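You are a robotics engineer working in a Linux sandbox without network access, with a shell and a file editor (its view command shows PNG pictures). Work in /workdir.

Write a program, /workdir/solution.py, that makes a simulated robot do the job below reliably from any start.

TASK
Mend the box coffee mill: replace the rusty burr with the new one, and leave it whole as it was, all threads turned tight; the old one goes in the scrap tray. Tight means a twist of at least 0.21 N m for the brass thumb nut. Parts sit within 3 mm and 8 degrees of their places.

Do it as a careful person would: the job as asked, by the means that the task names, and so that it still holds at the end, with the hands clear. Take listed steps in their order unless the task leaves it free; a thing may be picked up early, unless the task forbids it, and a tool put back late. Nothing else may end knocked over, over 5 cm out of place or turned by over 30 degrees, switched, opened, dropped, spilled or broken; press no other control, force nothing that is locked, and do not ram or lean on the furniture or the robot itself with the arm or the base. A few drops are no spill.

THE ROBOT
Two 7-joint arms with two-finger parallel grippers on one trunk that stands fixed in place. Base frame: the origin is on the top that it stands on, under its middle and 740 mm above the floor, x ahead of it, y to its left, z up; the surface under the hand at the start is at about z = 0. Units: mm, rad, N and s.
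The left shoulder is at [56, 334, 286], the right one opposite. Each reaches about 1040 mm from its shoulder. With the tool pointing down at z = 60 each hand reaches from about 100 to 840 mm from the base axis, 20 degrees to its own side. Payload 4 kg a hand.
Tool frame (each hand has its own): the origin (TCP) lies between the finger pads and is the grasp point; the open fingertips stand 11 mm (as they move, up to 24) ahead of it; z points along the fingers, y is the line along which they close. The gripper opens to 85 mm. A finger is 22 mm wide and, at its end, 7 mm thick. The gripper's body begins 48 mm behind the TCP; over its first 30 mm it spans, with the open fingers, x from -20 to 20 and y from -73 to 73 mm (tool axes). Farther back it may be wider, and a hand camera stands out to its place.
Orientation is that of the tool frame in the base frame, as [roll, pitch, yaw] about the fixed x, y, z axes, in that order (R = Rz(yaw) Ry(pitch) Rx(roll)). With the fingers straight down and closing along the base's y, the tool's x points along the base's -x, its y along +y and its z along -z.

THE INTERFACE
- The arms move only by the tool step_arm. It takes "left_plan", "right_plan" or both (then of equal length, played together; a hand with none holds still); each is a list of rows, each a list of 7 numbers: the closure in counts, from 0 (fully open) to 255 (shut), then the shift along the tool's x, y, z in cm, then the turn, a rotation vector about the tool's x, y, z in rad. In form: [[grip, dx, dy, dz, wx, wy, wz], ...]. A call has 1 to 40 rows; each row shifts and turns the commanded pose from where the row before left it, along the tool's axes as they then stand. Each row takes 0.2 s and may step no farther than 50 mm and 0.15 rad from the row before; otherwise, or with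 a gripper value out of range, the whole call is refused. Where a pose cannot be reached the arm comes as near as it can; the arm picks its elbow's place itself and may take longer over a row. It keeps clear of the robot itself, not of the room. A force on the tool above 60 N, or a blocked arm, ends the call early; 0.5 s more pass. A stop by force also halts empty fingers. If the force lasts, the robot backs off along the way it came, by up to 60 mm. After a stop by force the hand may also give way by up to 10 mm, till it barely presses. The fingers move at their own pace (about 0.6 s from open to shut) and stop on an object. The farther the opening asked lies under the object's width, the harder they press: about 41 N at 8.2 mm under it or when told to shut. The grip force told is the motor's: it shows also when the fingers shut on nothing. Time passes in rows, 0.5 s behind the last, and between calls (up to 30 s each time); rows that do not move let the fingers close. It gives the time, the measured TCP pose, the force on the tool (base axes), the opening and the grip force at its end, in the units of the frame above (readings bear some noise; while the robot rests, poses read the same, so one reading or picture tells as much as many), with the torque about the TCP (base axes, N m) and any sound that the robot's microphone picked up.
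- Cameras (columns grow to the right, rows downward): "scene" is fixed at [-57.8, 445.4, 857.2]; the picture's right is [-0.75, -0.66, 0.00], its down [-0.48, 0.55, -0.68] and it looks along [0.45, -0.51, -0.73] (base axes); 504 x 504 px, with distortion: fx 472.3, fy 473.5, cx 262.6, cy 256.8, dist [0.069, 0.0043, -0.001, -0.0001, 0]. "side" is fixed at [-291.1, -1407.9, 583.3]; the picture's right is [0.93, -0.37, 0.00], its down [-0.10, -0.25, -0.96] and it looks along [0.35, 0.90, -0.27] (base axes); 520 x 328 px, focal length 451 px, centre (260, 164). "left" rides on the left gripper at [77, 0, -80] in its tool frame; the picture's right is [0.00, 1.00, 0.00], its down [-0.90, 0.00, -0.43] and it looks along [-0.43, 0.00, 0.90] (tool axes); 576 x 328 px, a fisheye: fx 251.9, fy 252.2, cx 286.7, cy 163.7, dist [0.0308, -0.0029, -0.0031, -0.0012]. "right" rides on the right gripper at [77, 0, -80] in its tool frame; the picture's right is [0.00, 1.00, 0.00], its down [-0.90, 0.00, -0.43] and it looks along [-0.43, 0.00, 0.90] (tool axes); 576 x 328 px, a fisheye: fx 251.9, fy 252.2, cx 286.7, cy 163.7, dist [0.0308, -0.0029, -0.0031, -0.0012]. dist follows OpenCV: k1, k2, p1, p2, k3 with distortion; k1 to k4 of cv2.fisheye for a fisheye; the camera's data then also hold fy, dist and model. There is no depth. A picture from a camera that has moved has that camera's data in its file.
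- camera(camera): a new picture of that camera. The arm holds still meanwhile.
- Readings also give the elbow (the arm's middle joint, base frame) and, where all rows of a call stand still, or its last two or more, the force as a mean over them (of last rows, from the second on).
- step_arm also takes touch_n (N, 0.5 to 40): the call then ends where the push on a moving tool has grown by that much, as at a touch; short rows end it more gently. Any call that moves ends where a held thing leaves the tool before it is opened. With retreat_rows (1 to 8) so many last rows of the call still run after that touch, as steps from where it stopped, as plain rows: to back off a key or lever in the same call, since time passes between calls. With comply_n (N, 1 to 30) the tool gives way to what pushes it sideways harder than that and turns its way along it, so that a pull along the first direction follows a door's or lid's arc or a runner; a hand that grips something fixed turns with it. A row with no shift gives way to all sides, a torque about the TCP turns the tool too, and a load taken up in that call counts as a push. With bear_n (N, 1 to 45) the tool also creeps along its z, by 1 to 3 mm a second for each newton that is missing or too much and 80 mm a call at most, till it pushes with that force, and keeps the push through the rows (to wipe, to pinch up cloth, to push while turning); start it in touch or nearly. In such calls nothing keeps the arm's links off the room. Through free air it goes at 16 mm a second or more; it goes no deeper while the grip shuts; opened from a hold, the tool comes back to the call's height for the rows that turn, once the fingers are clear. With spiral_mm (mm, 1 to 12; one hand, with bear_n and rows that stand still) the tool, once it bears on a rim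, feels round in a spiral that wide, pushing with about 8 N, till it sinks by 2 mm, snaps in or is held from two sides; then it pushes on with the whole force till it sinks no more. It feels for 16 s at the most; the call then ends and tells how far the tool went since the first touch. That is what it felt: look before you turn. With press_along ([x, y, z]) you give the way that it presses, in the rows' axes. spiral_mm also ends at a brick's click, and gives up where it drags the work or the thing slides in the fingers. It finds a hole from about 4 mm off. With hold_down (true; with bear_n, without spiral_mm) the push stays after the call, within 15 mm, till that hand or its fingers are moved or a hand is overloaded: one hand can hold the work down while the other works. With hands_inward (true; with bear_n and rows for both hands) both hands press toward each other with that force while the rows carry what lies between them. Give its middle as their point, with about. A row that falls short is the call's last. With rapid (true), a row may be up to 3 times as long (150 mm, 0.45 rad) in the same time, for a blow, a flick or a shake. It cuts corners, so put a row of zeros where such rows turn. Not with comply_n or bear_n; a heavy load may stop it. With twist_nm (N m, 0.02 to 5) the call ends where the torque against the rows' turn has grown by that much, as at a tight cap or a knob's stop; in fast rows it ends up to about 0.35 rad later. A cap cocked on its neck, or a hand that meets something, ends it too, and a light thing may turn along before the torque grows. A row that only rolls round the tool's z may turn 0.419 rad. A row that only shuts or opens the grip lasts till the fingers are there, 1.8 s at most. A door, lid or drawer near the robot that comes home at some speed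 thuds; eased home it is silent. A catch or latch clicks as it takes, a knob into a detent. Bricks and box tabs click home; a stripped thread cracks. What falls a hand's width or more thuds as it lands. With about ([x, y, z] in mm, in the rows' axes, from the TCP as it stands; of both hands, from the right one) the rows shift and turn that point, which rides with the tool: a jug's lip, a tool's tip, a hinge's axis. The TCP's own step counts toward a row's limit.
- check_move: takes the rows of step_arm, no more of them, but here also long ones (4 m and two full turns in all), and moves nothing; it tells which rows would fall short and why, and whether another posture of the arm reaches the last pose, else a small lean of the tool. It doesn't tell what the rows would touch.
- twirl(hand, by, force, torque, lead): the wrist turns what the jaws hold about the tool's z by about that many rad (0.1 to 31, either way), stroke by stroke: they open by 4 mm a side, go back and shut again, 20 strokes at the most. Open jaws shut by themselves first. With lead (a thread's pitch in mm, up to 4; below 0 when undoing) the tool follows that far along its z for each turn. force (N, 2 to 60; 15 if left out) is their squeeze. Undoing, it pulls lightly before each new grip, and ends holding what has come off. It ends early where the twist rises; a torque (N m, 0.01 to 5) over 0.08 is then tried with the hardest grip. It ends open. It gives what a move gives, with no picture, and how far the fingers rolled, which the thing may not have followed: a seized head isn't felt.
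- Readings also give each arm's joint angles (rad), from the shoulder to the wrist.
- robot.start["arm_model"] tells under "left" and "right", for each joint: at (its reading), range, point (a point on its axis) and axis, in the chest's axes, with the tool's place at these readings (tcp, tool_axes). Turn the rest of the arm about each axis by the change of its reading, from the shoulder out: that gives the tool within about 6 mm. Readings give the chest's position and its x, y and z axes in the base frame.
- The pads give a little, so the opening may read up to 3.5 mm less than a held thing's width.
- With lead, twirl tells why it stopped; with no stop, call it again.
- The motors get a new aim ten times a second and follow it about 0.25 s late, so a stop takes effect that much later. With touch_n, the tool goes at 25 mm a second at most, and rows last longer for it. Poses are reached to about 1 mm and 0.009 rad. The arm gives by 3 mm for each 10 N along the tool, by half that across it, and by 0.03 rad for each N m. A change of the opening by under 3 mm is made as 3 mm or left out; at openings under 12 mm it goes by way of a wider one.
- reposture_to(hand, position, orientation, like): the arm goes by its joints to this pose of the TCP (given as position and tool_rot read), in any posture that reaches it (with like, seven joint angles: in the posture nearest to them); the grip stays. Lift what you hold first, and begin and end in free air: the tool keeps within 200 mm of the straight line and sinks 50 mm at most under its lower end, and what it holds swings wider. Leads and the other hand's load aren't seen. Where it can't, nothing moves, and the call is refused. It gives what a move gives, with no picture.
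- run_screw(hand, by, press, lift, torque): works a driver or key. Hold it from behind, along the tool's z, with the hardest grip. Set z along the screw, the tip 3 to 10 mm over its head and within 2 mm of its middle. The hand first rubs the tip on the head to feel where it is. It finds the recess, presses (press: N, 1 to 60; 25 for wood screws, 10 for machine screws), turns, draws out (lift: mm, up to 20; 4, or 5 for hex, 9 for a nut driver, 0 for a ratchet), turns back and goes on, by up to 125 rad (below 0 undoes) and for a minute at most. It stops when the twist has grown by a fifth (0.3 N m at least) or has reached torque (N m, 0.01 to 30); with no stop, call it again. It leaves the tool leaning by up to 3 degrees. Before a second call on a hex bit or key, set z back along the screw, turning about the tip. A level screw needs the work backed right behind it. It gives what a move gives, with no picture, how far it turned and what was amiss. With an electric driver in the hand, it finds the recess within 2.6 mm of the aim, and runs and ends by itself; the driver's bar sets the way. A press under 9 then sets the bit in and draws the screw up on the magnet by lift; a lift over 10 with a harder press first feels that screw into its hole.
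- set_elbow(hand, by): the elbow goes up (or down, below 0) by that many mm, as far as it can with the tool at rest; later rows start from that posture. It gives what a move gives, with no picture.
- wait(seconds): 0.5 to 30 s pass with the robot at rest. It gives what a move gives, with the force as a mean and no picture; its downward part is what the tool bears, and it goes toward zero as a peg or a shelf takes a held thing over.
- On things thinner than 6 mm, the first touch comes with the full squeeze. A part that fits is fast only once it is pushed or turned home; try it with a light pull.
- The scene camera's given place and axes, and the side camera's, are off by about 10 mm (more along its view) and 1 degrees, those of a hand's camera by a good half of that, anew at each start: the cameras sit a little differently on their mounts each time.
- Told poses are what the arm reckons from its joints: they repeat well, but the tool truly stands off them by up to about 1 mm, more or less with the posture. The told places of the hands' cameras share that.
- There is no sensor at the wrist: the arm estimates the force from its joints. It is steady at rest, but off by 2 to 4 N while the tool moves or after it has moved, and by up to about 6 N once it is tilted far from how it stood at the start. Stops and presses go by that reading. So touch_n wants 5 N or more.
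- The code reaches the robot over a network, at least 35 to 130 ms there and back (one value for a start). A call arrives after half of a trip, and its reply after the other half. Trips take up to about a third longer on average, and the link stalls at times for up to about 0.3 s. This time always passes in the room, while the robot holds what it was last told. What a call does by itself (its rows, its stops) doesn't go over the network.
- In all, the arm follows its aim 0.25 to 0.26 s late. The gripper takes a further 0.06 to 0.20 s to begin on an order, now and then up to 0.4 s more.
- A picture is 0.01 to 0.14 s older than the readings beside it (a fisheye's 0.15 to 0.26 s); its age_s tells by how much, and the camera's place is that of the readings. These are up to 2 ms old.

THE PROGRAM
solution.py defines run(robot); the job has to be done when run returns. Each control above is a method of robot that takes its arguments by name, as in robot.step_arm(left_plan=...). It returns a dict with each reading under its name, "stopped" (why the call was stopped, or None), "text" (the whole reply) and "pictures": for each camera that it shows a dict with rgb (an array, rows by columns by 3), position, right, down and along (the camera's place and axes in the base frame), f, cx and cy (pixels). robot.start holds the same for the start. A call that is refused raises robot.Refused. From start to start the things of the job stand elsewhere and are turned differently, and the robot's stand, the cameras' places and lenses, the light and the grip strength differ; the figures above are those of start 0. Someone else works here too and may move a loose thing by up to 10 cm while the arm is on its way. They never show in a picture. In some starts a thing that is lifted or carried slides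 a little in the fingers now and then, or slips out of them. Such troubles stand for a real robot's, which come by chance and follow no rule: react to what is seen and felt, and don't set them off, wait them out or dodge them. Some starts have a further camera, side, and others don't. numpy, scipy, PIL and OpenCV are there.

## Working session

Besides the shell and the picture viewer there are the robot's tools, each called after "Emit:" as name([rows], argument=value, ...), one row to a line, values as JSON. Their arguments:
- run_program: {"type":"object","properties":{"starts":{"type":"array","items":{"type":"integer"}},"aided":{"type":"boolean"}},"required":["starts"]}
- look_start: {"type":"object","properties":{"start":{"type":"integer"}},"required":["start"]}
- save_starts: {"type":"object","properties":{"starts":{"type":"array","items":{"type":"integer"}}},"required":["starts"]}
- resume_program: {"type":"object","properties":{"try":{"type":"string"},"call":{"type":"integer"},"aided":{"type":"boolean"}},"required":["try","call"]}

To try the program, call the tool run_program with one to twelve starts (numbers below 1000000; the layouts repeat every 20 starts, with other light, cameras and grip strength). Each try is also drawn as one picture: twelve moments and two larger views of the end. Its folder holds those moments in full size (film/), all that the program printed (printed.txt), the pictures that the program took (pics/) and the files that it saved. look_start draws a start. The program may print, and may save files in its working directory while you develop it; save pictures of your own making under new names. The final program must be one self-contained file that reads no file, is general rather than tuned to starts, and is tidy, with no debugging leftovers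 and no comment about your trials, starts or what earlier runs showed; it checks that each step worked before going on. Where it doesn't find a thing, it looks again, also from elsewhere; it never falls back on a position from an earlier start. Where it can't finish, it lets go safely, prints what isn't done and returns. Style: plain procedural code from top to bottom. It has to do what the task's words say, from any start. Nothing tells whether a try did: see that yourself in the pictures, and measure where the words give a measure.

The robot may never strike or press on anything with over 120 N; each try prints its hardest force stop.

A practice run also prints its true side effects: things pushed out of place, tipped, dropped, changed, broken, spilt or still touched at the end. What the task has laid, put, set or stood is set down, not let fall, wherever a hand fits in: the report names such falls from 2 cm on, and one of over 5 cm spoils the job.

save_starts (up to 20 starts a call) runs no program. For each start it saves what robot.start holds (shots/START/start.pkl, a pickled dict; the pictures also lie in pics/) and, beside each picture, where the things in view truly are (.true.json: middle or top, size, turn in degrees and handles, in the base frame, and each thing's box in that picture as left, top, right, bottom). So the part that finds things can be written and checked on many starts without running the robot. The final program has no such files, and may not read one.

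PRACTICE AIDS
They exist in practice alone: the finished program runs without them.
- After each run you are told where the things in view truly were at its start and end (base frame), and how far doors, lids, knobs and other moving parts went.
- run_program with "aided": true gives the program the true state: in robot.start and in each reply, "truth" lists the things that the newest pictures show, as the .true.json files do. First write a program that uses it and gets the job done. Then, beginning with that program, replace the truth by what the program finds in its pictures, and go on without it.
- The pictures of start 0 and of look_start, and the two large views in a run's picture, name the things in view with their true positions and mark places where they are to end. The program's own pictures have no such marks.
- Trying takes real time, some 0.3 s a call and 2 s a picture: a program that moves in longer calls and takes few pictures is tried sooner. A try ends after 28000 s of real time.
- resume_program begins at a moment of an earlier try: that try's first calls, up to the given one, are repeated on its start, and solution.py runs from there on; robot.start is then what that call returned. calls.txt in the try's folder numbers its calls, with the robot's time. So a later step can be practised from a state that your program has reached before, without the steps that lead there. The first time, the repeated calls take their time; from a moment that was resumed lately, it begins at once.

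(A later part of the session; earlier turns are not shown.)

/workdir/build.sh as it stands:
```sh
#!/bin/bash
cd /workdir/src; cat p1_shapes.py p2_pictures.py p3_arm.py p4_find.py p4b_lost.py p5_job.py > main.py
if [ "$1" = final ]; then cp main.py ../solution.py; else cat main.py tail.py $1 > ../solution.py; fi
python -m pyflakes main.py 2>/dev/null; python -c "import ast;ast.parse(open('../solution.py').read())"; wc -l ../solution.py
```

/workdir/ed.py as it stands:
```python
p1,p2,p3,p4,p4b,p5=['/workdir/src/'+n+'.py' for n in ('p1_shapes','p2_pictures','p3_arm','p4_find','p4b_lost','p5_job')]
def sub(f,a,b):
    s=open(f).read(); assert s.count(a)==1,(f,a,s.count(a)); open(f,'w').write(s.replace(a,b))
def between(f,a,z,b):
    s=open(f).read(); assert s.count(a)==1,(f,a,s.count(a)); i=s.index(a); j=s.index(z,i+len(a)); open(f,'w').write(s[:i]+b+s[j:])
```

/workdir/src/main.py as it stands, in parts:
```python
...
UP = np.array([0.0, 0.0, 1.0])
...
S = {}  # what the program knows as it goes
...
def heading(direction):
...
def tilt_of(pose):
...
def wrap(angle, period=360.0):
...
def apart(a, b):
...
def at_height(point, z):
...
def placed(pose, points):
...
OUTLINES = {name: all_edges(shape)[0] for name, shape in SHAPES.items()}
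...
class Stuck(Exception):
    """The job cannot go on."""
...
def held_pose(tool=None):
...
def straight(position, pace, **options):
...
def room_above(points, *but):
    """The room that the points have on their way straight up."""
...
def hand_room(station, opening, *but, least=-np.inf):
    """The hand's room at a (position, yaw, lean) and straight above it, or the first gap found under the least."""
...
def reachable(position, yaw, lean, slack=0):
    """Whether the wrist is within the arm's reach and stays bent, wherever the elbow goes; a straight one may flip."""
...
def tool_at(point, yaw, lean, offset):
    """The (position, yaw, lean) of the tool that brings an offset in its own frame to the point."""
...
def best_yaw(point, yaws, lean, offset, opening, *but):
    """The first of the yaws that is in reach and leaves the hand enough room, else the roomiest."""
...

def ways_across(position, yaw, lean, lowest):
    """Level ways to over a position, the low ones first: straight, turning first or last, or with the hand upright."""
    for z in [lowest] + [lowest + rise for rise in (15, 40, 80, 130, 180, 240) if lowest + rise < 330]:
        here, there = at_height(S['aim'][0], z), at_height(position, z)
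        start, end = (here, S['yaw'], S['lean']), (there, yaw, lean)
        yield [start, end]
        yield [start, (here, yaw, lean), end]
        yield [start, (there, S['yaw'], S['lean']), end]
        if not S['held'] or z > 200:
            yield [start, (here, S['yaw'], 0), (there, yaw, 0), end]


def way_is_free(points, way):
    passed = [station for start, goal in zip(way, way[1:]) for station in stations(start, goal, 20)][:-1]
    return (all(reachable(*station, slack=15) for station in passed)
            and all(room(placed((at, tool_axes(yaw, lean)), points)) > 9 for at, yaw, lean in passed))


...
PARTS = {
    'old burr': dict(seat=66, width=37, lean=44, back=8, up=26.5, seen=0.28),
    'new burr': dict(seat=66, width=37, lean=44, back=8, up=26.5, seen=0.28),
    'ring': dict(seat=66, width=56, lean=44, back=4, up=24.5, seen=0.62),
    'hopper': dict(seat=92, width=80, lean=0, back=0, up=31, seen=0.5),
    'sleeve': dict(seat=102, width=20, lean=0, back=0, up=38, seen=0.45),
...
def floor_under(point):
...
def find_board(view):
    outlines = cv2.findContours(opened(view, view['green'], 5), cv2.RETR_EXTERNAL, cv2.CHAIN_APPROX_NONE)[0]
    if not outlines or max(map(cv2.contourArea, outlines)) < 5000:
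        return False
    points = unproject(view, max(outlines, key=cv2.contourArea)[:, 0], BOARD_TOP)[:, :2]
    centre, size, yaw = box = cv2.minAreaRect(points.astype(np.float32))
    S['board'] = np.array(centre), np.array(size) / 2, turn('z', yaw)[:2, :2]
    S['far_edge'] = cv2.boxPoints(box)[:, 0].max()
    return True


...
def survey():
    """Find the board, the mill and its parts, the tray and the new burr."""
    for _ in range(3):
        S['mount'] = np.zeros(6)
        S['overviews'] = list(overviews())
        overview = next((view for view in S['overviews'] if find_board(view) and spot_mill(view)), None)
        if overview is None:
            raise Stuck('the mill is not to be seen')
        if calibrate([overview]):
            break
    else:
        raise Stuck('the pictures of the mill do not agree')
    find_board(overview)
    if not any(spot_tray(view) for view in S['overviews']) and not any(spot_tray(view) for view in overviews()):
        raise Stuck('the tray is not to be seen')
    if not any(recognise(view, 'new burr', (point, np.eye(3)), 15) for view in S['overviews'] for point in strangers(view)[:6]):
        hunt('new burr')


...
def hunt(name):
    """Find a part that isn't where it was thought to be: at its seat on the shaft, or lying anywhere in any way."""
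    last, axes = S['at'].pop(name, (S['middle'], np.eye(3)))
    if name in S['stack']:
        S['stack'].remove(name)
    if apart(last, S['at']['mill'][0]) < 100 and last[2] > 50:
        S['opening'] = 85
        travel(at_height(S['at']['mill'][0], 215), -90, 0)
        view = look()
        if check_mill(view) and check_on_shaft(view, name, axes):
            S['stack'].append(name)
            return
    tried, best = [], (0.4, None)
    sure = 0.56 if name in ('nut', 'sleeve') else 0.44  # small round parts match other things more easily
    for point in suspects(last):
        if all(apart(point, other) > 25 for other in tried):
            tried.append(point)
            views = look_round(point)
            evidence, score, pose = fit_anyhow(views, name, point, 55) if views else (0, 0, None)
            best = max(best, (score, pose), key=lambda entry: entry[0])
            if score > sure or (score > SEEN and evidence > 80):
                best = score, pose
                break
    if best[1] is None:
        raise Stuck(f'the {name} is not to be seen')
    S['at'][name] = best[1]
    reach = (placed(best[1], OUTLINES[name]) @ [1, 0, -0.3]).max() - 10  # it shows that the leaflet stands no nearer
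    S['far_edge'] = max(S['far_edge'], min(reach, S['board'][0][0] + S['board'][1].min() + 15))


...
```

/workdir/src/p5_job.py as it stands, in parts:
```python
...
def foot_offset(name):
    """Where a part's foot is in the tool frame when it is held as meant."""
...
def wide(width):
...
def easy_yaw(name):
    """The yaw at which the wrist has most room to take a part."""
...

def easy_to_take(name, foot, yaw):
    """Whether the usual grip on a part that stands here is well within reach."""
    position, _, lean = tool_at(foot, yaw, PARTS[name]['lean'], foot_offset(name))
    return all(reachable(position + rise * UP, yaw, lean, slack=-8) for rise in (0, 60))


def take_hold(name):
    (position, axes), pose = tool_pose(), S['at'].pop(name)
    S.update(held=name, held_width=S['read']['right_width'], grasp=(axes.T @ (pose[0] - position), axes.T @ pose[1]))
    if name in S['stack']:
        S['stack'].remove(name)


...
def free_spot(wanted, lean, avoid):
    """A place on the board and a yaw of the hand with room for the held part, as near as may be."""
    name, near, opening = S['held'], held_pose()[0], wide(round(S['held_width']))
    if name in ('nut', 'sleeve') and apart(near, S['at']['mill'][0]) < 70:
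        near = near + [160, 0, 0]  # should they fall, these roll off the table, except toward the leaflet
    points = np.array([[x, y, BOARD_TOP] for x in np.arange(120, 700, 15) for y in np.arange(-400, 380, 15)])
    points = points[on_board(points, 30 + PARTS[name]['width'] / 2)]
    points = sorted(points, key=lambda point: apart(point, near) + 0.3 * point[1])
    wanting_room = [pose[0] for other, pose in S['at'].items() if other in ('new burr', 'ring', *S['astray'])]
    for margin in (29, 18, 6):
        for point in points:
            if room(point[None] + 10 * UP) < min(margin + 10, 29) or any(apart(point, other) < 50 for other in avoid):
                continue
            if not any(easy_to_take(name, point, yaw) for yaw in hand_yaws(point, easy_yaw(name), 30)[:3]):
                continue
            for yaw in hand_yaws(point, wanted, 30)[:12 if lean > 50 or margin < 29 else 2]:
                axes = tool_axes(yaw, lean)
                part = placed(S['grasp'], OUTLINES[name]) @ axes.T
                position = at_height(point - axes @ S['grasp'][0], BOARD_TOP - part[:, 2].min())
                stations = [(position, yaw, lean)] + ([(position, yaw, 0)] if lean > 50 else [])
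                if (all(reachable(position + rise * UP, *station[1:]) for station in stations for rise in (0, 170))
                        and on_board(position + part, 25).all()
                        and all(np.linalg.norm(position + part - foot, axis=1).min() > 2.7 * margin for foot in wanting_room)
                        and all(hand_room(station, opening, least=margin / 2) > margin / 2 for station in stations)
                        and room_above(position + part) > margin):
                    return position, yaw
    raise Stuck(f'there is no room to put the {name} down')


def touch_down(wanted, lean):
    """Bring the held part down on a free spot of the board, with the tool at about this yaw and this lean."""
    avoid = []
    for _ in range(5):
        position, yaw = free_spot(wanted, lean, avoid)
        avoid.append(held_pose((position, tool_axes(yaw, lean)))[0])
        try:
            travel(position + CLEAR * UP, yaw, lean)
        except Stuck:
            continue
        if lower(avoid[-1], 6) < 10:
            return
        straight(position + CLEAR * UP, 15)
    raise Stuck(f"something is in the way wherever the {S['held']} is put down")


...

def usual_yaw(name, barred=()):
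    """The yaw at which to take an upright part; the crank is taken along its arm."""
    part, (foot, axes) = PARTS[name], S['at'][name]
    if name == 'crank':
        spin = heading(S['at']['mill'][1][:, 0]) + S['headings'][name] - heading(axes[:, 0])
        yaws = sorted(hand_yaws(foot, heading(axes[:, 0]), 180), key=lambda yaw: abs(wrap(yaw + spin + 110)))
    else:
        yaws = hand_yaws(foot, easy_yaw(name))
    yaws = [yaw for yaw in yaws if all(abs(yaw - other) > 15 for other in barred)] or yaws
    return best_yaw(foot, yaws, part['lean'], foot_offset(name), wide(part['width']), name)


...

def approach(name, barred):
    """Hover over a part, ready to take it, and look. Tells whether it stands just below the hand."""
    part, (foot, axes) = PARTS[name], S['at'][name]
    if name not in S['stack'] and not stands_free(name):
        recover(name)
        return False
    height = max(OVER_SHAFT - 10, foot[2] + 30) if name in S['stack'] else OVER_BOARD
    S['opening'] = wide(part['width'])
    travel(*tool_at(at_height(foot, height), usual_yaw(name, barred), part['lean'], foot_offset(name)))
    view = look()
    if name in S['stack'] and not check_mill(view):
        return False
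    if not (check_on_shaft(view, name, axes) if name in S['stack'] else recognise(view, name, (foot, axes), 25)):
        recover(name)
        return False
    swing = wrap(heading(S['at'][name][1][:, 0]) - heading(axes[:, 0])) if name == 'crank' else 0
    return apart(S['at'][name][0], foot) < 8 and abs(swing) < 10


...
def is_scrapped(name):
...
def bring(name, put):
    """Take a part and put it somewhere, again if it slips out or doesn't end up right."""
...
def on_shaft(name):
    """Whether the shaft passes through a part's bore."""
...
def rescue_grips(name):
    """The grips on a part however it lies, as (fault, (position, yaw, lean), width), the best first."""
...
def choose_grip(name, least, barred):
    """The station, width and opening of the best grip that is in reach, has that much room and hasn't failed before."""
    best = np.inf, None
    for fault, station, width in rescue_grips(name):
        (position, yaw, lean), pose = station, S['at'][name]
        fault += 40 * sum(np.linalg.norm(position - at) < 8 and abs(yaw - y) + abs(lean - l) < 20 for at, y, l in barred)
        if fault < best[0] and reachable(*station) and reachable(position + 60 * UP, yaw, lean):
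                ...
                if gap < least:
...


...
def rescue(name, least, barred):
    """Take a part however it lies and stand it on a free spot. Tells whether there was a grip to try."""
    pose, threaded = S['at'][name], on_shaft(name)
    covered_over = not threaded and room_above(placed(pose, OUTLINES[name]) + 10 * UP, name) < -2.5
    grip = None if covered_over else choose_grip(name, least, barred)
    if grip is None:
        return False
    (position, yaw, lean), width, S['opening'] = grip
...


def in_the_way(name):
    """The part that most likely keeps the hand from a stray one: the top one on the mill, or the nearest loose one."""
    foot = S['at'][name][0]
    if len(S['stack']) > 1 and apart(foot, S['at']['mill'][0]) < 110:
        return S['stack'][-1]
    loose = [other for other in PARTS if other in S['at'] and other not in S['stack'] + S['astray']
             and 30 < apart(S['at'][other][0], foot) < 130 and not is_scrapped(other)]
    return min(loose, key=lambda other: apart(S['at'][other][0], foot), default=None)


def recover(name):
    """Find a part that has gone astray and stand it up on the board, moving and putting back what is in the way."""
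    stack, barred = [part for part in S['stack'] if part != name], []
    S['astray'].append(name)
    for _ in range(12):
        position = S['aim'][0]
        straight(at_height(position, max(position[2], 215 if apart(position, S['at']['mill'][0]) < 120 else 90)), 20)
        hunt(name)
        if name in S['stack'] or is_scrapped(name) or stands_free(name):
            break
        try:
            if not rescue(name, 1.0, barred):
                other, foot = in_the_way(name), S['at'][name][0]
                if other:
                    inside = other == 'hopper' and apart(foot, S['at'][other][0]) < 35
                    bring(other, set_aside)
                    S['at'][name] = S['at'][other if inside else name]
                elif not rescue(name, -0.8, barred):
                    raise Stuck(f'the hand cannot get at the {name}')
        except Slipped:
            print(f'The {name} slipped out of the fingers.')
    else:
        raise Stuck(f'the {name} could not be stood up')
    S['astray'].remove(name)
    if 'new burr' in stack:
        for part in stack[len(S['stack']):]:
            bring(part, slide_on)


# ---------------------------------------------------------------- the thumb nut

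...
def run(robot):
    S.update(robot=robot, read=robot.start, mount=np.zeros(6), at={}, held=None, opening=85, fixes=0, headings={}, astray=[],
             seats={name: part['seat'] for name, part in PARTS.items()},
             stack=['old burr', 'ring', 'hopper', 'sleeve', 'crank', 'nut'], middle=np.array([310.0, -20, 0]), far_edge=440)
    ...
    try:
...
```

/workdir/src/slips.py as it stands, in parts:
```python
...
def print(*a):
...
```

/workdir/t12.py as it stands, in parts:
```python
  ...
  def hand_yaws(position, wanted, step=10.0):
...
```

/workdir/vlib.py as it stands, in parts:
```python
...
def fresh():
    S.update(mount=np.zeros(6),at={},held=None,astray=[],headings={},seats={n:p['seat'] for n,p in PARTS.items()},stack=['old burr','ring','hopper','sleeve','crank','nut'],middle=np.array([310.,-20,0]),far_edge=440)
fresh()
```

View /tmp/a.png

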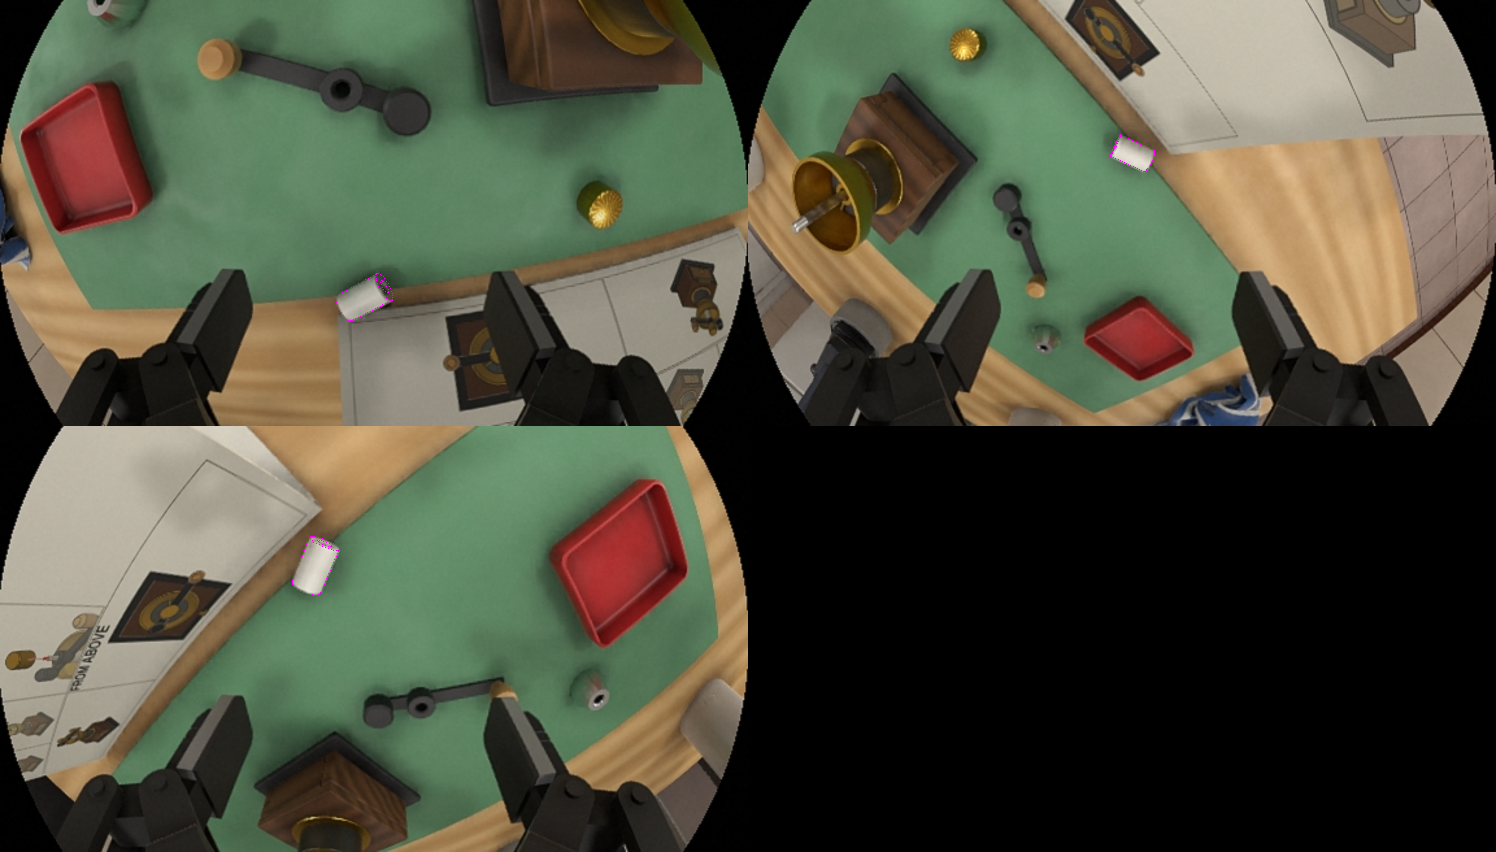

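```bash
cd /workdir; for s in 22 20; do echo == $s; ./tr 025_start$s "FELL" 400 | grep -E "FELL|fit_any|choose|NOTE|False|untwist|stand_up|in_the_way" | cut -c1-150; done; for s in 0 3 4 5 19; do echo == $s;  ./tr 025_start$s "FELL" 400 | grep -E "FELL|fit_any|choose|NOTE|untwist|in_the_way" | cut -c1-150; done
```

```text
== 22
[182|10] FELL crank off r 95 [ -1. -14.1 148. ] tilt 4
[201|12] NOTE ['stopped in row 1 (right hand): the held thing left the tool; the commanded pose is now the measured one'] [317.2, 129.8, 204.1] 12.5 [
[204|13] check_on_shaft crank False 
[221|17] fit_anyhow crank [312.5 44.5 25. ] -60.53 0.21 [328.5 66.4 40.6] tilt 16 h 21 true [[324.0, 113.0, 161.0], 35]
[269|20] fit_anyhow crank [316.7 130.2 103. ] 146.64 0.49 [324. 116. 155.5] tilt 25 h -64 true [[324.0, 113.0, 161.0], 35]
[269|20] choose_grip crank 1.0 (([316.8, 130.4, 168. ]), -60, 0, 22, 36)
[314|20] > stand_up crank
[342|24] fit_anyhow crank [403.3 -8.6 25. ] 457.57 0.76 [404.4 -8.2 22.8] tilt 1 h 87 true [[403.0, -8.0, 23.0], 0]
[390|25] FELL sleeve out r 15 [ -0.8 -0.3 118. ] tilt 0
[487|33] FELL old burr out r 70 [-11.8 -83.3 20. ] tilt 0
[507|37] fit_anyhow old burr [304.9 44. 25. ] 152.68 0.76 [305.9 47.6 20.9] tilt 1 h -164 true [[305.0, 47.0, 20.0], 0]
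[507|37] choose_grip old burr 1.0 (([305.9, 43.6, 36.1]), -90, 15, 36, 50)
[533|37] > stand_up old burr
[560|41] fit_anyhow old burr [ 390.3 -218.6 25. ] 163.08 0.78 [ 390.8 -219. 19.6] tilt 0 h 158 true [[390.0, -219.0, 20.0], 0]
[650|53] recognise hopper False err [-53. -20. 0.] tilt 0/0 h 60/-83
[659|54] NOTE ['right hand out of reach, approached as far as the arm can: row 11 (row 11: joint 4, 6 at its end (1 is at the shoulder); short by 5.0 
[666|54] NOTE ['right hand out of reach, approached as far as the arm can: row 11 (row 11: joint 4, 6 at its end (1 is at the shoulder); short by 6.0 
[669|54] > untwist 
[677|54] NOTE ['right hand out of reach, approached as far as the arm can: row 9 (row 9: joint 6 at its end (1 is at the shoulder); short by 5.0 mm an
[689|56] fit_anyhow hopper [392.2 289.7 25. ] 420.48 0.72 [388.5 287.3 26.5] tilt 0 h -41 true [[387.0, 287.0, 26.0], 0]
[689|56] choose_grip hopper 1.0 (([388.6, 286.7, 41.5]), -90, 15, 79, 85)
[732|56] > stand_up hopper
[751|57] NOTE ['right hand out of reach, approached as far as the arm can: row 13 (row 13: joint 3, 4, 5, 6 at its end (1 is at the shoulder); short b
[756|57] NOTE ['right hand out of reach, approached as far as the arm can: row 1 (row 1: joint 4 at its end (1 is at the shoulder); short by 6.0 mm an
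[761|57] NOTE ['right hand out of reach, approached as far as the arm can: row 3 (row 3: joint 3, 4, 5, 6 at its end (1 is at the shoulder); short by 
[766|57] NOTE ['right hand out of reach, approached as far as the arm can: row 1 (row 1: joint 4, 6 at its end (1 is at the shoulder); short by 4.0 mm
[766|57] > untwist 
[767|57] NOTE ['right hand out of reach, approached as far as the arm can: row 1 (row 1: joint 4, 6 at its end (1 is at the shoulder); short by 11.0 m
[776|57] NOTE ['right hand out of reach, approached as far as the arm can: row 12 (row 12: joint 6 at its end (1 is at the shoulder); short by 18.0 mm
[789|59] fit_anyhow hopper [375.4 277.3 25. ] 429.24 0.72 [376.4 276.2 26.8] tilt 1 h -51 true [[375.0, 275.0, 26.0], 0]
== 20
[189|10] FELL crank out r 105 [ 79. -132.5 19. ] tilt 90
[212|14] fit_anyhow crank [361.4 -40.5 25. ] 330.34 0.65 [392.9 -4.2 18.7] tilt 92 h 142 true [[393.0, -3.0, 19.0], 90]
[212|14] choose_grip crank 1.0 (([353.5, -35.6, 36.8]), -40, -15, 20, 34)
[256|14] > stand_up crank
[288|18] fit_anyhow crank [403. 15.2 25. ] 427.72 0.75 [404.3 15.5 22. ] tilt 1 h 3 true [[405.0, 15.0, 23.0], 0]
[413|25] FELL old burr out r 118 [ 13. -86.8 20. ] tilt 0
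[433|29] fit_anyhow old burr [326. 38.6 25. ] 152.31 0.77 [326.6 42.4 20.6] tilt 1 h -165 true [[327.0, 43.0, 20.0], 0]
[433|29] choose_grip old burr 1.0 (([324.8, 37.7, 32.4]), -110, 0, 36, 50)
[462|29] > stand_up old burr
[490|33] fit_anyhow old burr [375.2 -55.4 25. ] 155.8 0.76 [375. -55.4 20.3] tilt 0 h -64 true [[375.0, -55.0, 20.0], 0]
[515|35] recognise old burr False err [31.2 3.9 0. ] tilt 0/0 h -3/-87
[534|39] fit_anyhow old burr [325.2 -61.2 25. ] 156.61 0.76 [324.8 -61.7 20.2] tilt 0 h -15 true [[325.0, -62.0, 20.0], 0]
[644|52] FELL hopper in r 113 [ -60.1 -128. 26. ] tilt 0
[650|53] check_on_shaft hopper False 
[668|57] fit_anyhow hopper [250.9 -1. 25. ] 630.76 0.74 [253.2 2.2 26.6] tilt 0 h -19 true [[254.0, 2.0, 26.0], 0]
[760|64] NOTE ['the right tool went since the first touch: [0.0, -0.8, -0.3]', 'stopped in row 2 (right hand): it sank and bears again, or is held fro
== 0
[179|10] FELL crank out r 54 [ -0.6 -13.7 148. ] tilt 3
[416|40] FELL crank in r 97 [ 40.9 -145.2 23. ] tilt 0
[440|45] fit_anyhow crank [356. -14.7 25. ] 477.43 0.77 [357.4 -14.4 23.4] tilt 2 h 20 true [[357.0, -14.0, 23.0], 0]
[508|51] FELL nut in r 36 [183.9 22.1 20. ] tilt 165
[529|55] fit_anyhow nut [484.8 154. 25. ] 150.01 0.78 [499.9 153.4 21.3] tilt 168 h 8 true [[500.0, 153.0, 20.0], 165]
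[529|55] choose_grip nut 1.0 (([491.8, 153.4, 32. ]), 0, -15, 27, 41)
[613|59] fit_anyhow nut [394.3 -71.1 25. ] 141.9 0.85 [394. -71.9 17.4] tilt 2 h 32 true [[393.0, -72.0, 17.0], 0]
== 3
[158|8] FELL nut out r 72 [185.1 63. 15. ] tilt 29
[175|11] NOTE ['right hand out of reach, approached as far as the arm can: row 13 (row 13: joint 4, 6 at its end (1 is at the shoulder); short by 18.0
[182|11] NOTE ['right hand out of reach, approached as far as the arm can: row 13 (row 13: joint 4, 6 at its end (1 is at the shoulder); short by 20.0
[186|11] > untwist 
[194|11] NOTE ['right hand out of reach, approached as far as the arm can: row 12 (row 12: joint 6 at its end (1 is at the shoulder); short by 18.0 mm
[203|12] fit_anyhow nut [450.6 242.7 15. ] 43.28 0.8 [454.9 241.7 20.4] tilt 16 h -88 true [[451.0, 243.0, 15.0], 29]
[203|12] choose_grip nut 1.0 (([449.9, 241.7, 32.9]), 0, 0, 27, 41)
[253|16] fit_anyhow nut [381.4 234.8 25. ] 137.49 0.84 [381.9 233.5 14.5] tilt 2 h 63 true [[381.0, 234.0, 17.0], 0]
[401|29] FELL new burr in r 114 [ -65.6 -124.9 20. ] tilt 0
[425|34] fit_anyhow new burr [200.4 55. 25. ] 88.2 0.55 [202.6 54.2 19.2] tilt 3 h -170 true [[201.0, 54.0, 20.0], 0]
[560|52] FELL crank in r 100 [ 59.4 -139. 23. ] tilt 0
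[583|57] fit_anyhow crank [324.7 40.7 25. ] 465.15 0.77 [326.7 39.9 21.5] tilt 1 h 66 true [[326.0, 40.0, 23.0], 0]
== 4
[183|10] FELL crank off r 123 [ 0.5 -14.5 148. ] tilt 3
[304|20] FELL old burr out r 52 [ 1.3 -255.5 23. ] tilt 117
[324|24] fit_anyhow old burr [266.5 -19.7 25. ] 95.51 0.64 [265.5 -24.6 24.1] tilt 118 h 139 true [[266.0, -25.0, 23.0], 117]
[324|24] choose_grip old burr 1.0 (([256.1, -16.7, 35.2]), -40, -30, 36, 50)
[404|28] fit_anyhow old burr [181.8 126.9 25. ] 154.45 0.77 [184.3 124.7 20.7] tilt 1 h -131 true [[185.0, 124.0, 20.0], 0]
[595|53] FELL nut in r 85 [119.8 -82.6 17. ] tilt 0
[618|58] fit_anyhow nut [382.9 149.9 25. ] 133.22 0.83 [383.6 148.8 16.5] tilt 1 h -21 true [[384.0, 148.0, 17.0], 0]
== 5
[160|8] FELL nut out r 116 [101.7 20.8 17. ] tilt 0
[181|12] fit_anyhow nut [415.6 148.2 25. ] 135.82 0.83 [415.2 148.5 17.7] tilt 2 h 25 true [[416.0, 150.0, 17.0], 0]
[212|13] FELL crank out r 90 [113.6 -68.2 19. ] tilt 90
[233|17] fit_anyhow crank [384.6 36. 25. ] 248.18 0.57 [427.8 59.5 21.1] tilt 94 h 120 true [[428.0, 60.0, 19.0], 90]
[233|17] choose_grip crank 1.0 (([381.8, 40.7, 38.4]), -240, 15, 20, 34)
[305|21] fit_anyhow crank [407. 23.5 25. ] 413.9 0.73 [409.3 24.9 23.7] tilt 2 h 21 true [[410.0, 26.0, 23.0], 0]
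[408|24] NOTE ['stopped in row 22 (right hand): the held thing left the tool; the commanded pose is now the measured one'] [299.7, 4.9, 89.8] 71.6 [-0
[427|28] fit_anyhow hopper [299.5 2.3 25. ] 659.34 0.76 [300. 2.4 28.2] tilt 1 h 42 true [[300.0, 3.0, 26.0], 0]
== 19
[162|8] FELL nut out r 11 [ -2.2 -1.4 164. ] tilt 0
[312|20] FELL old burr out r 29 [-1.9 -1.1 78. ] tilt 0
[361|29] fit_anyhow new burr [ 229.4 -320.6 25. ] 100.41 0.57 [ 228.9 -320.1 18.8] tilt 4 h -133 true [[226.0, -321.0, 20.0], 0]
[442|39] FELL hopper in r 33 [-35.8 -80. 43. ] tilt 67
[466|44] fit_anyhow hopper [282. -59.1 25. ] 414.34 0.72 [282. -48.3 42.5] tilt 68 h -88 true [[281.0, -50.0, 43.0], 67]
[466|44] choose_grip hopper 1.0 (([282.3, -60.4, 49.5]), -260, 0, 79, 85)
[542|48] fit_anyhow hopper [ 408.8 -128.2 25. ] 694.2 0.78 [ 407.9 -128.2 26.2] tilt 0 h 13 true [[406.0, -129.0, 26.0], 0]
```

```bash
cd /workdir; cat > e.py <<'E'
from ed import *
between(p3,'''def ways_across''','''def way_is_free''','''def ways_across(position, yaw, lean, lowest):
    """Level ways to over a position, the plain ones first: straight, turning first or last, or with the hand upright."""
    now = S['aim'][0], S['yaw'], S['lean']
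    higher = [lowest + rise for rise in (15, 40, 80, 130, 180, 240) if lowest + rise < 330]
    for z in [lowest] + higher + [z for z in (260, 220, 180) if position[2] < z < now[0][2]]:
        here, there = at_height(now[0], z), at_height(position, z)
        start, end = [now] * int(z < now[0][2]) + [(here, *now[1:])], (there, yaw, lean)
        yield [*start, end]
        yield [*start, (here, yaw, lean), end]
        yield [*start, (there, *now[1:]), end]
        if not S['held'] or z > 200:
            yield [*start, (here, S['yaw'], 0), (there, yaw, 0), end]


''')
between(p5,'''def easy_to_take''','''def take_hold''','')
sub(p5,'''            if not any(easy_to_take(name, point, yaw) for yaw in hand_yaws(point, easy_yaw(name), 30)[:3]):
                continue
''','')
sub(p5,'''                        and room_above(position + part) > margin):''',
'''                        and room_above(position + part) > margin
                        and room_to_take(name, held_pose((position, axes)), 8) > 3):''')
sub(p5,"    avoid = []\n    for _ in range(5):","    avoid = list(S['shunned'])\n    for _ in range(5):")
between(p5,'''def usual_yaw''','''def approach''','''def usual_yaw(name, pose, barred=()):
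    """The yaw at which to take an upright part; the crank is taken along its arm."""
    part, (foot, axes) = PARTS[name], pose
    if name == 'crank':
        spin = heading(S['at']['mill'][1][:, 0]) + S['headings'][name] - heading(axes[:, 0])
        yaws = sorted(hand_yaws(foot, heading(axes[:, 0]), 180), key=lambda yaw: abs(wrap(yaw + spin + 110)))
    else:
        yaws = hand_yaws(foot, easy_yaw(name))
    yaws = [yaw for yaw in yaws if all(abs(yaw - other) > 15 for other in barred)] or yaws
    return best_yaw(foot, yaws, part['lean'], foot_offset(name), wide(part['width']), name)


def room_to_take(name, pose, spare=0):
    """The hand's room for the usual grip on a part that stands at this place, if that is in reach with some to spare."""
    part, foot = PARTS[name], at_height(pose[0], floor_under(pose[0]))
    try:
        station = tool_at(foot, usual_yaw(name, (foot, pose[1])), part['lean'], foot_offset(name))
    except Stuck:
        return -np.inf
    if not reachable(station[0] + 60 * UP, *station[1:], slack=-spare):
        return -np.inf
    return hand_room(station, wide(part['width']), name)


def stands_free(name):
    """Whether a loose part stands upright on the floor, in reach and with room for the usual grip."""
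    pose = S['at'][name]
    return tilt_of(pose) < 14 and pose[0][2] < floor_under(pose[0]) + 4.5 and room_to_take(name, pose) > 2


''')
sub(p5,"usual_yaw(name, barred), part['lean']","usual_yaw(name, (foot, axes), barred), part['lean']")
sub(p5,'''    pose, threaded = S['at'][name], on_shaft(name)
    covered_over = not threaded and room_above(placed(pose, OUTLINES[name]) + 10 * UP, name) < -2.5
    grip = None if covered_over else choose_grip(name, least, barred)
    if grip is None:
''','''    pose, threaded, grip = S['at'][name], on_shaft(name), choose_grip(name, least, barred)
    if grip is None:
''')
sub(p5,'''    best = np.inf, None
    for fault, station, width in rescue_grips(name):
        (position, yaw, lean), pose = station, S['at'][name]
''','''    best, pose = (np.inf, None), S['at'][name]
    if not on_shaft(name) and room_above(placed(pose, OUTLINES[name]) + 10 * UP, name) < -2.5:
        return None
    for fault, station, width in rescue_grips(name):
        position, yaw, lean = station
''')
between(p5,'''def in_the_way''','''    S['astray'].remove(name)''','''def in_the_way(name):
    """The part without which the hand would get at a stray one: the top one on the mill, or a loose one nearby."""
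    known, foot = S['at'], S['at'][name][0]
    groups = [S['stack'][1:]] + [[other] for other in PARTS if other in known and other not in S['stack'] + S['astray']]
    for group in groups:
        if group and 30 * (group[0] not in S['stack']) <= apart(known[group[0]][0], foot) < 160:
            S['at'] = {other: pose for other, pose in known.items() if other not in group}
            grip, S['at'] = choose_grip(name, 1.0, []), known
            if grip:
                return group[-1]
    return None


def free_stray(name, barred):
    """Do the next thing that helps to stand a stray part on a free spot: take it, or clear the way to it."""
    foot = S['at'][name][0]
    S['shunned'].append(foot)
    if rescue(name, 1.0, barred):
        return
    other = in_the_way(name)
    if other:
        inside = other == 'hopper' and apart(foot, S['at'][other][0]) < 35
        S['shunned'].append(S['at'][other][0])
        bring(other, set_aside)
        S['at'][name] = S['at'][other if inside else name]
        return
    far_edge = S['far_edge']
    try:
        for S['far_edge'], least in product(far_edge + np.array([0, 6, 12]), (1.0, -0.8)):  # the hand feels its way
            if rescue(name, least, barred):
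                return
    finally:
        S['far_edge'] = far_edge
    raise Stuck(f'the hand cannot get at the {name}')


def recover(name):
    """Find a part that has gone astray and stand it up on the board, moving and putting back what is in the way."""
    stack, barred = [part for part in S['stack'] if part != name], []
    S['astray'].append(name)
    for _ in range(12):
        position = S['aim'][0]
        straight(at_height(position, max(position[2], 215 if apart(position, S['at']['mill'][0]) < 120 else 90)), 20)
        hunt(name)
        if name in S['stack'] or is_scrapped(name) or stands_free(name):
            break
        try:
            free_stray(name, barred)
        except Slipped:
            print(f'The {name} slipped out of the fingers.')
    else:
        raise Stuck(f'the {name} could not be stood up')
    S['shunned'] = []
''')
sub(p5,"headings={}, astray=[],\n            ","headings={},\n             astray=[], shunned=[],")
E
python e.py; sed -i "s/astray=\[\],headings/astray=[],shunned=[],headings/" vlib.py; ./build.sh slips.py; sed -n '/^def run/,/^    step = /p' src/p5_job.py; cat dry.py
```

```text
1801 ../solution.py
def run(robot):
    S.update(robot=robot, read=robot.start, mount=np.zeros(6), at={}, held=None, opening=85, fixes=0, headings={},
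             astray=[], shunned=[], seats={name: part['seat'] for name, part in PARTS.items()},
             stack=['old burr', 'ring', 'hopper', 'sleeve', 'crank', 'nut'], middle=np.array([310.0, -20, 0]), far_edge=440)
    S['aim'] = tool_pose()
    S.update(yaw=wrap(heading(S['aim'][1][:, 1]) - 90), lean=0.0)
    step = 'finding the things'
from vlib import *
import json
def start(s):
    T={}
    for f in glob.glob(f'shots/{s}/pics/*.true.json'):
        d=json.load(open(f)); d=d if isinstance(d,list) else d.get('things',d)
        for t in d: T[t['name']]=t
    if 'green board' not in T: return False
    fresh(); P=true_poses(T); b=np.array(T['green board']['centre'])
    S['board']=b[:2],np.array([160,440]),np.eye(2); S['far_edge']=b[0]+160
    if 'tray' not in P or 'new burr' not in P: return False
    S['at']={'tray':P['tray'],'new burr':P['new burr']}
    set_mill((np.array([b[0]-20,b[1],8.]),turn('z',-90))); S['headings']={'crank':0,'hopper':0}
    return True
def settool(p,y,l):
    S['aim']=p,tool_axes(y,l); S['yaw'],S['lean']=y,l
    S['read']={'right_position':p,'right_tool_rot':Rotation.from_matrix(S['aim'][1]).as_euler('xyz'),'right_width':0}
if __name__=='__main__':
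  for s in range(20):
    if not start(s): print(s,'no'); continue
    m=S['at']['mill'][0]; out=[]; t0=time.time()
    for n in ('nut','crank','sleeve','hopper','ring'):
        yaw=usual_yaw(n) if n!='nut' else heading(m-SHOULDER)-30; lean=PARTS[n]['lean']
        settool(*tool_at(S['at'][n][0],yaw,lean,foot_offset(n))); S['read']['right_width']=PARTS[n]['width']; take_hold(n)
        settool(*tool_at(at_height(m,176),yaw,lean,foot_offset(n)))
        p,y=free_spot(yaw,lean,[]); settool(p,y,lean); S['at'][n]=held_pose(); S['held']=None
        out.append('%s %d,%d y%d'%(n[:3],*(S['at'][n][0]-m)[:2],y))
    print(s,m[:2],' | '.join(out),[n for n in ('nut','crank','sleeve','hopper','ring','new burr') if not stands_free(n)],'%.0fs'%(time.time()-t0),flush=True)
```

```bash
cd /workdir; cat > e.py <<'E'
from ed import *
between(p5,'''    far_edge = S['far_edge']
    try:''','''    raise Stuck(f'the hand cannot get at''','''    for _ in range(3):
        if rescue(name, 1.0, barred) or rescue(name, -0.8, barred):
            return
        S['far_edge'] = min(S['far_edge'] + 6, S['board_edge'] + 15)  # the hand feels its way along the leaflet
''')
sub(p4,"    S['far_edge'] = cv2.boxPoints(box)[:, 0].max()","    S['far_edge'] = S['board_edge'] = cv2.boxPoints(box)[:, 0].max()")
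sub(p4b,"min(reach, S['board'][0][0] + S['board'][1].min() + 15))","min(reach, S['board_edge'] + 15))")
sub(p5,"    S['shunned'] = []\n","    S['shunned'], S['far_edge'] = [], S['board_edge']\n")
E
python e.py; ./build.sh slips.py; sed -i "s/usual_yaw(n) if/usual_yaw(n,S['at'][n]) if/; s/S\['far_edge'\]=b/S['far_edge']=S['board_edge']=b/" dry.py; OMP_NUM_THREADS=1 python dry.py
```

```text
1798 ../solution.py
0 [315. 130.] nut 135,25 y-28 | cra 45,-140 y-119 | sle 135,-35 y-90 | hop -60,-125 y-90 | rin 0,175 y-60 [] 3s
1 [265. 180.] nut 125,35 y-21 | cra 80,-115 y-119 | sle 125,-25 y-90 | hop -55,-130 y-90 | rin 65,170 y-60 [] 3s
2 [315. 130.] nut 135,25 y-28 | cra 45,-140 y-119 | sle 135,-35 y-90 | hop 105,-185 y-90 | rin 105,-290 y-90 ['crank'] 4s
3 [265. 180.] nut 125,35 y-21 | cra 80,-115 y-119 | sle 125,-25 y-90 | hop 95,-235 y-90 | rin 65,170 y-60 [] 3s
4 [265. 230.] nut 125,-89 y10 | cra 50,-135 y-119 | sle 125,-15 y-90 | hop 95,-180 y-90 | rin -55,-210 y0 ['crank'] 8s
5 [315. 130.] nut 135,25 y-28 | cra 75,-125 y-119 | sle 135,-35 y-90 | hop 0,130 y-90 | rin -60,220 y-60 [] 5s
6 [265. 180.] nut 125,35 y-21 | cra 80,-115 y-119 | sle 125,-25 y-90 | hop -55,-130 y-90 | rin 65,170 y-60 [] 3s
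7 [265.  80.] nut 125,30 y-26 | cra 20,-135 y-119 | sle 125,-30 y-90 | hop -55,-120 y-90 | rin 65,-195 y-60 ['crank'] 3s
8 [315. 130.] nut 135,25 y-28 | cra 105,-95 y-89 | sle 120,85 y-90 | hop 0,130 y-90 | rin 90,-290 y-90 [] 5s
9 [265. 180.] nut 125,35 y-21 | cra 80,-115 y-119 | sle 125,-25 y-90 | hop 5,-115 y-90 | rin 65,170 y-60 [] 6s
10 [265. 130.] nut 125,40 y-23 | cra 80,-125 y-119 | sle 125,-20 y-90 | hop 5,130 y-90 | rin 65,-305 y-60 [] 6s
11 no
12 no
13 [265. 130.] nut 125,40 y-23 | cra 50,-140 y-119 | sle 125,-20 y-90 | hop 5,130 y-90 | rin -55,220 y-60 [] 4s
14 [265. 180.] nut 125,35 y-21 | cra 80,-115 y-119 | sle 125,-25 y-90 | hop -55,-130 y-90 | rin 65,170 y-60 [] 3s
15 [315. 230.] nut 135,-59 y5 | cra 135,-150 y-89 | sle 75,-120 y-90 | hop -60,-330 y-90 | rin 60,-360 y-60 [] 7s
16 [265. 230.] nut 125,-89 y10 | cra 50,-135 y-119 | sle 125,-15 y-90 | hop 95,-180 y-90 | rin -55,-210 y0 ['crank'] 5s
17 [315.  80.] nut 135,14 y-31 | cra 45,-135 y-119 | sle 135,-45 y-90 | hop -60,-120 y-90 | rin 105,-210 y-90 [] 3s
18 [315. 130.] nut 135,25 y-28 | cra 15,-140 y-119 | sle 135,-35 y-90 | hop -60,-125 y-90 | rin 0,175 y-60 ['crank'] 4s
19 [315.  30.] nut 135,5 y-34 | cra 15,-145 y-119 | sle 135,-55 y-90 | hop -60,-130 y-90 | rin 105,-160 y-90 ['crank'] 5s
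```

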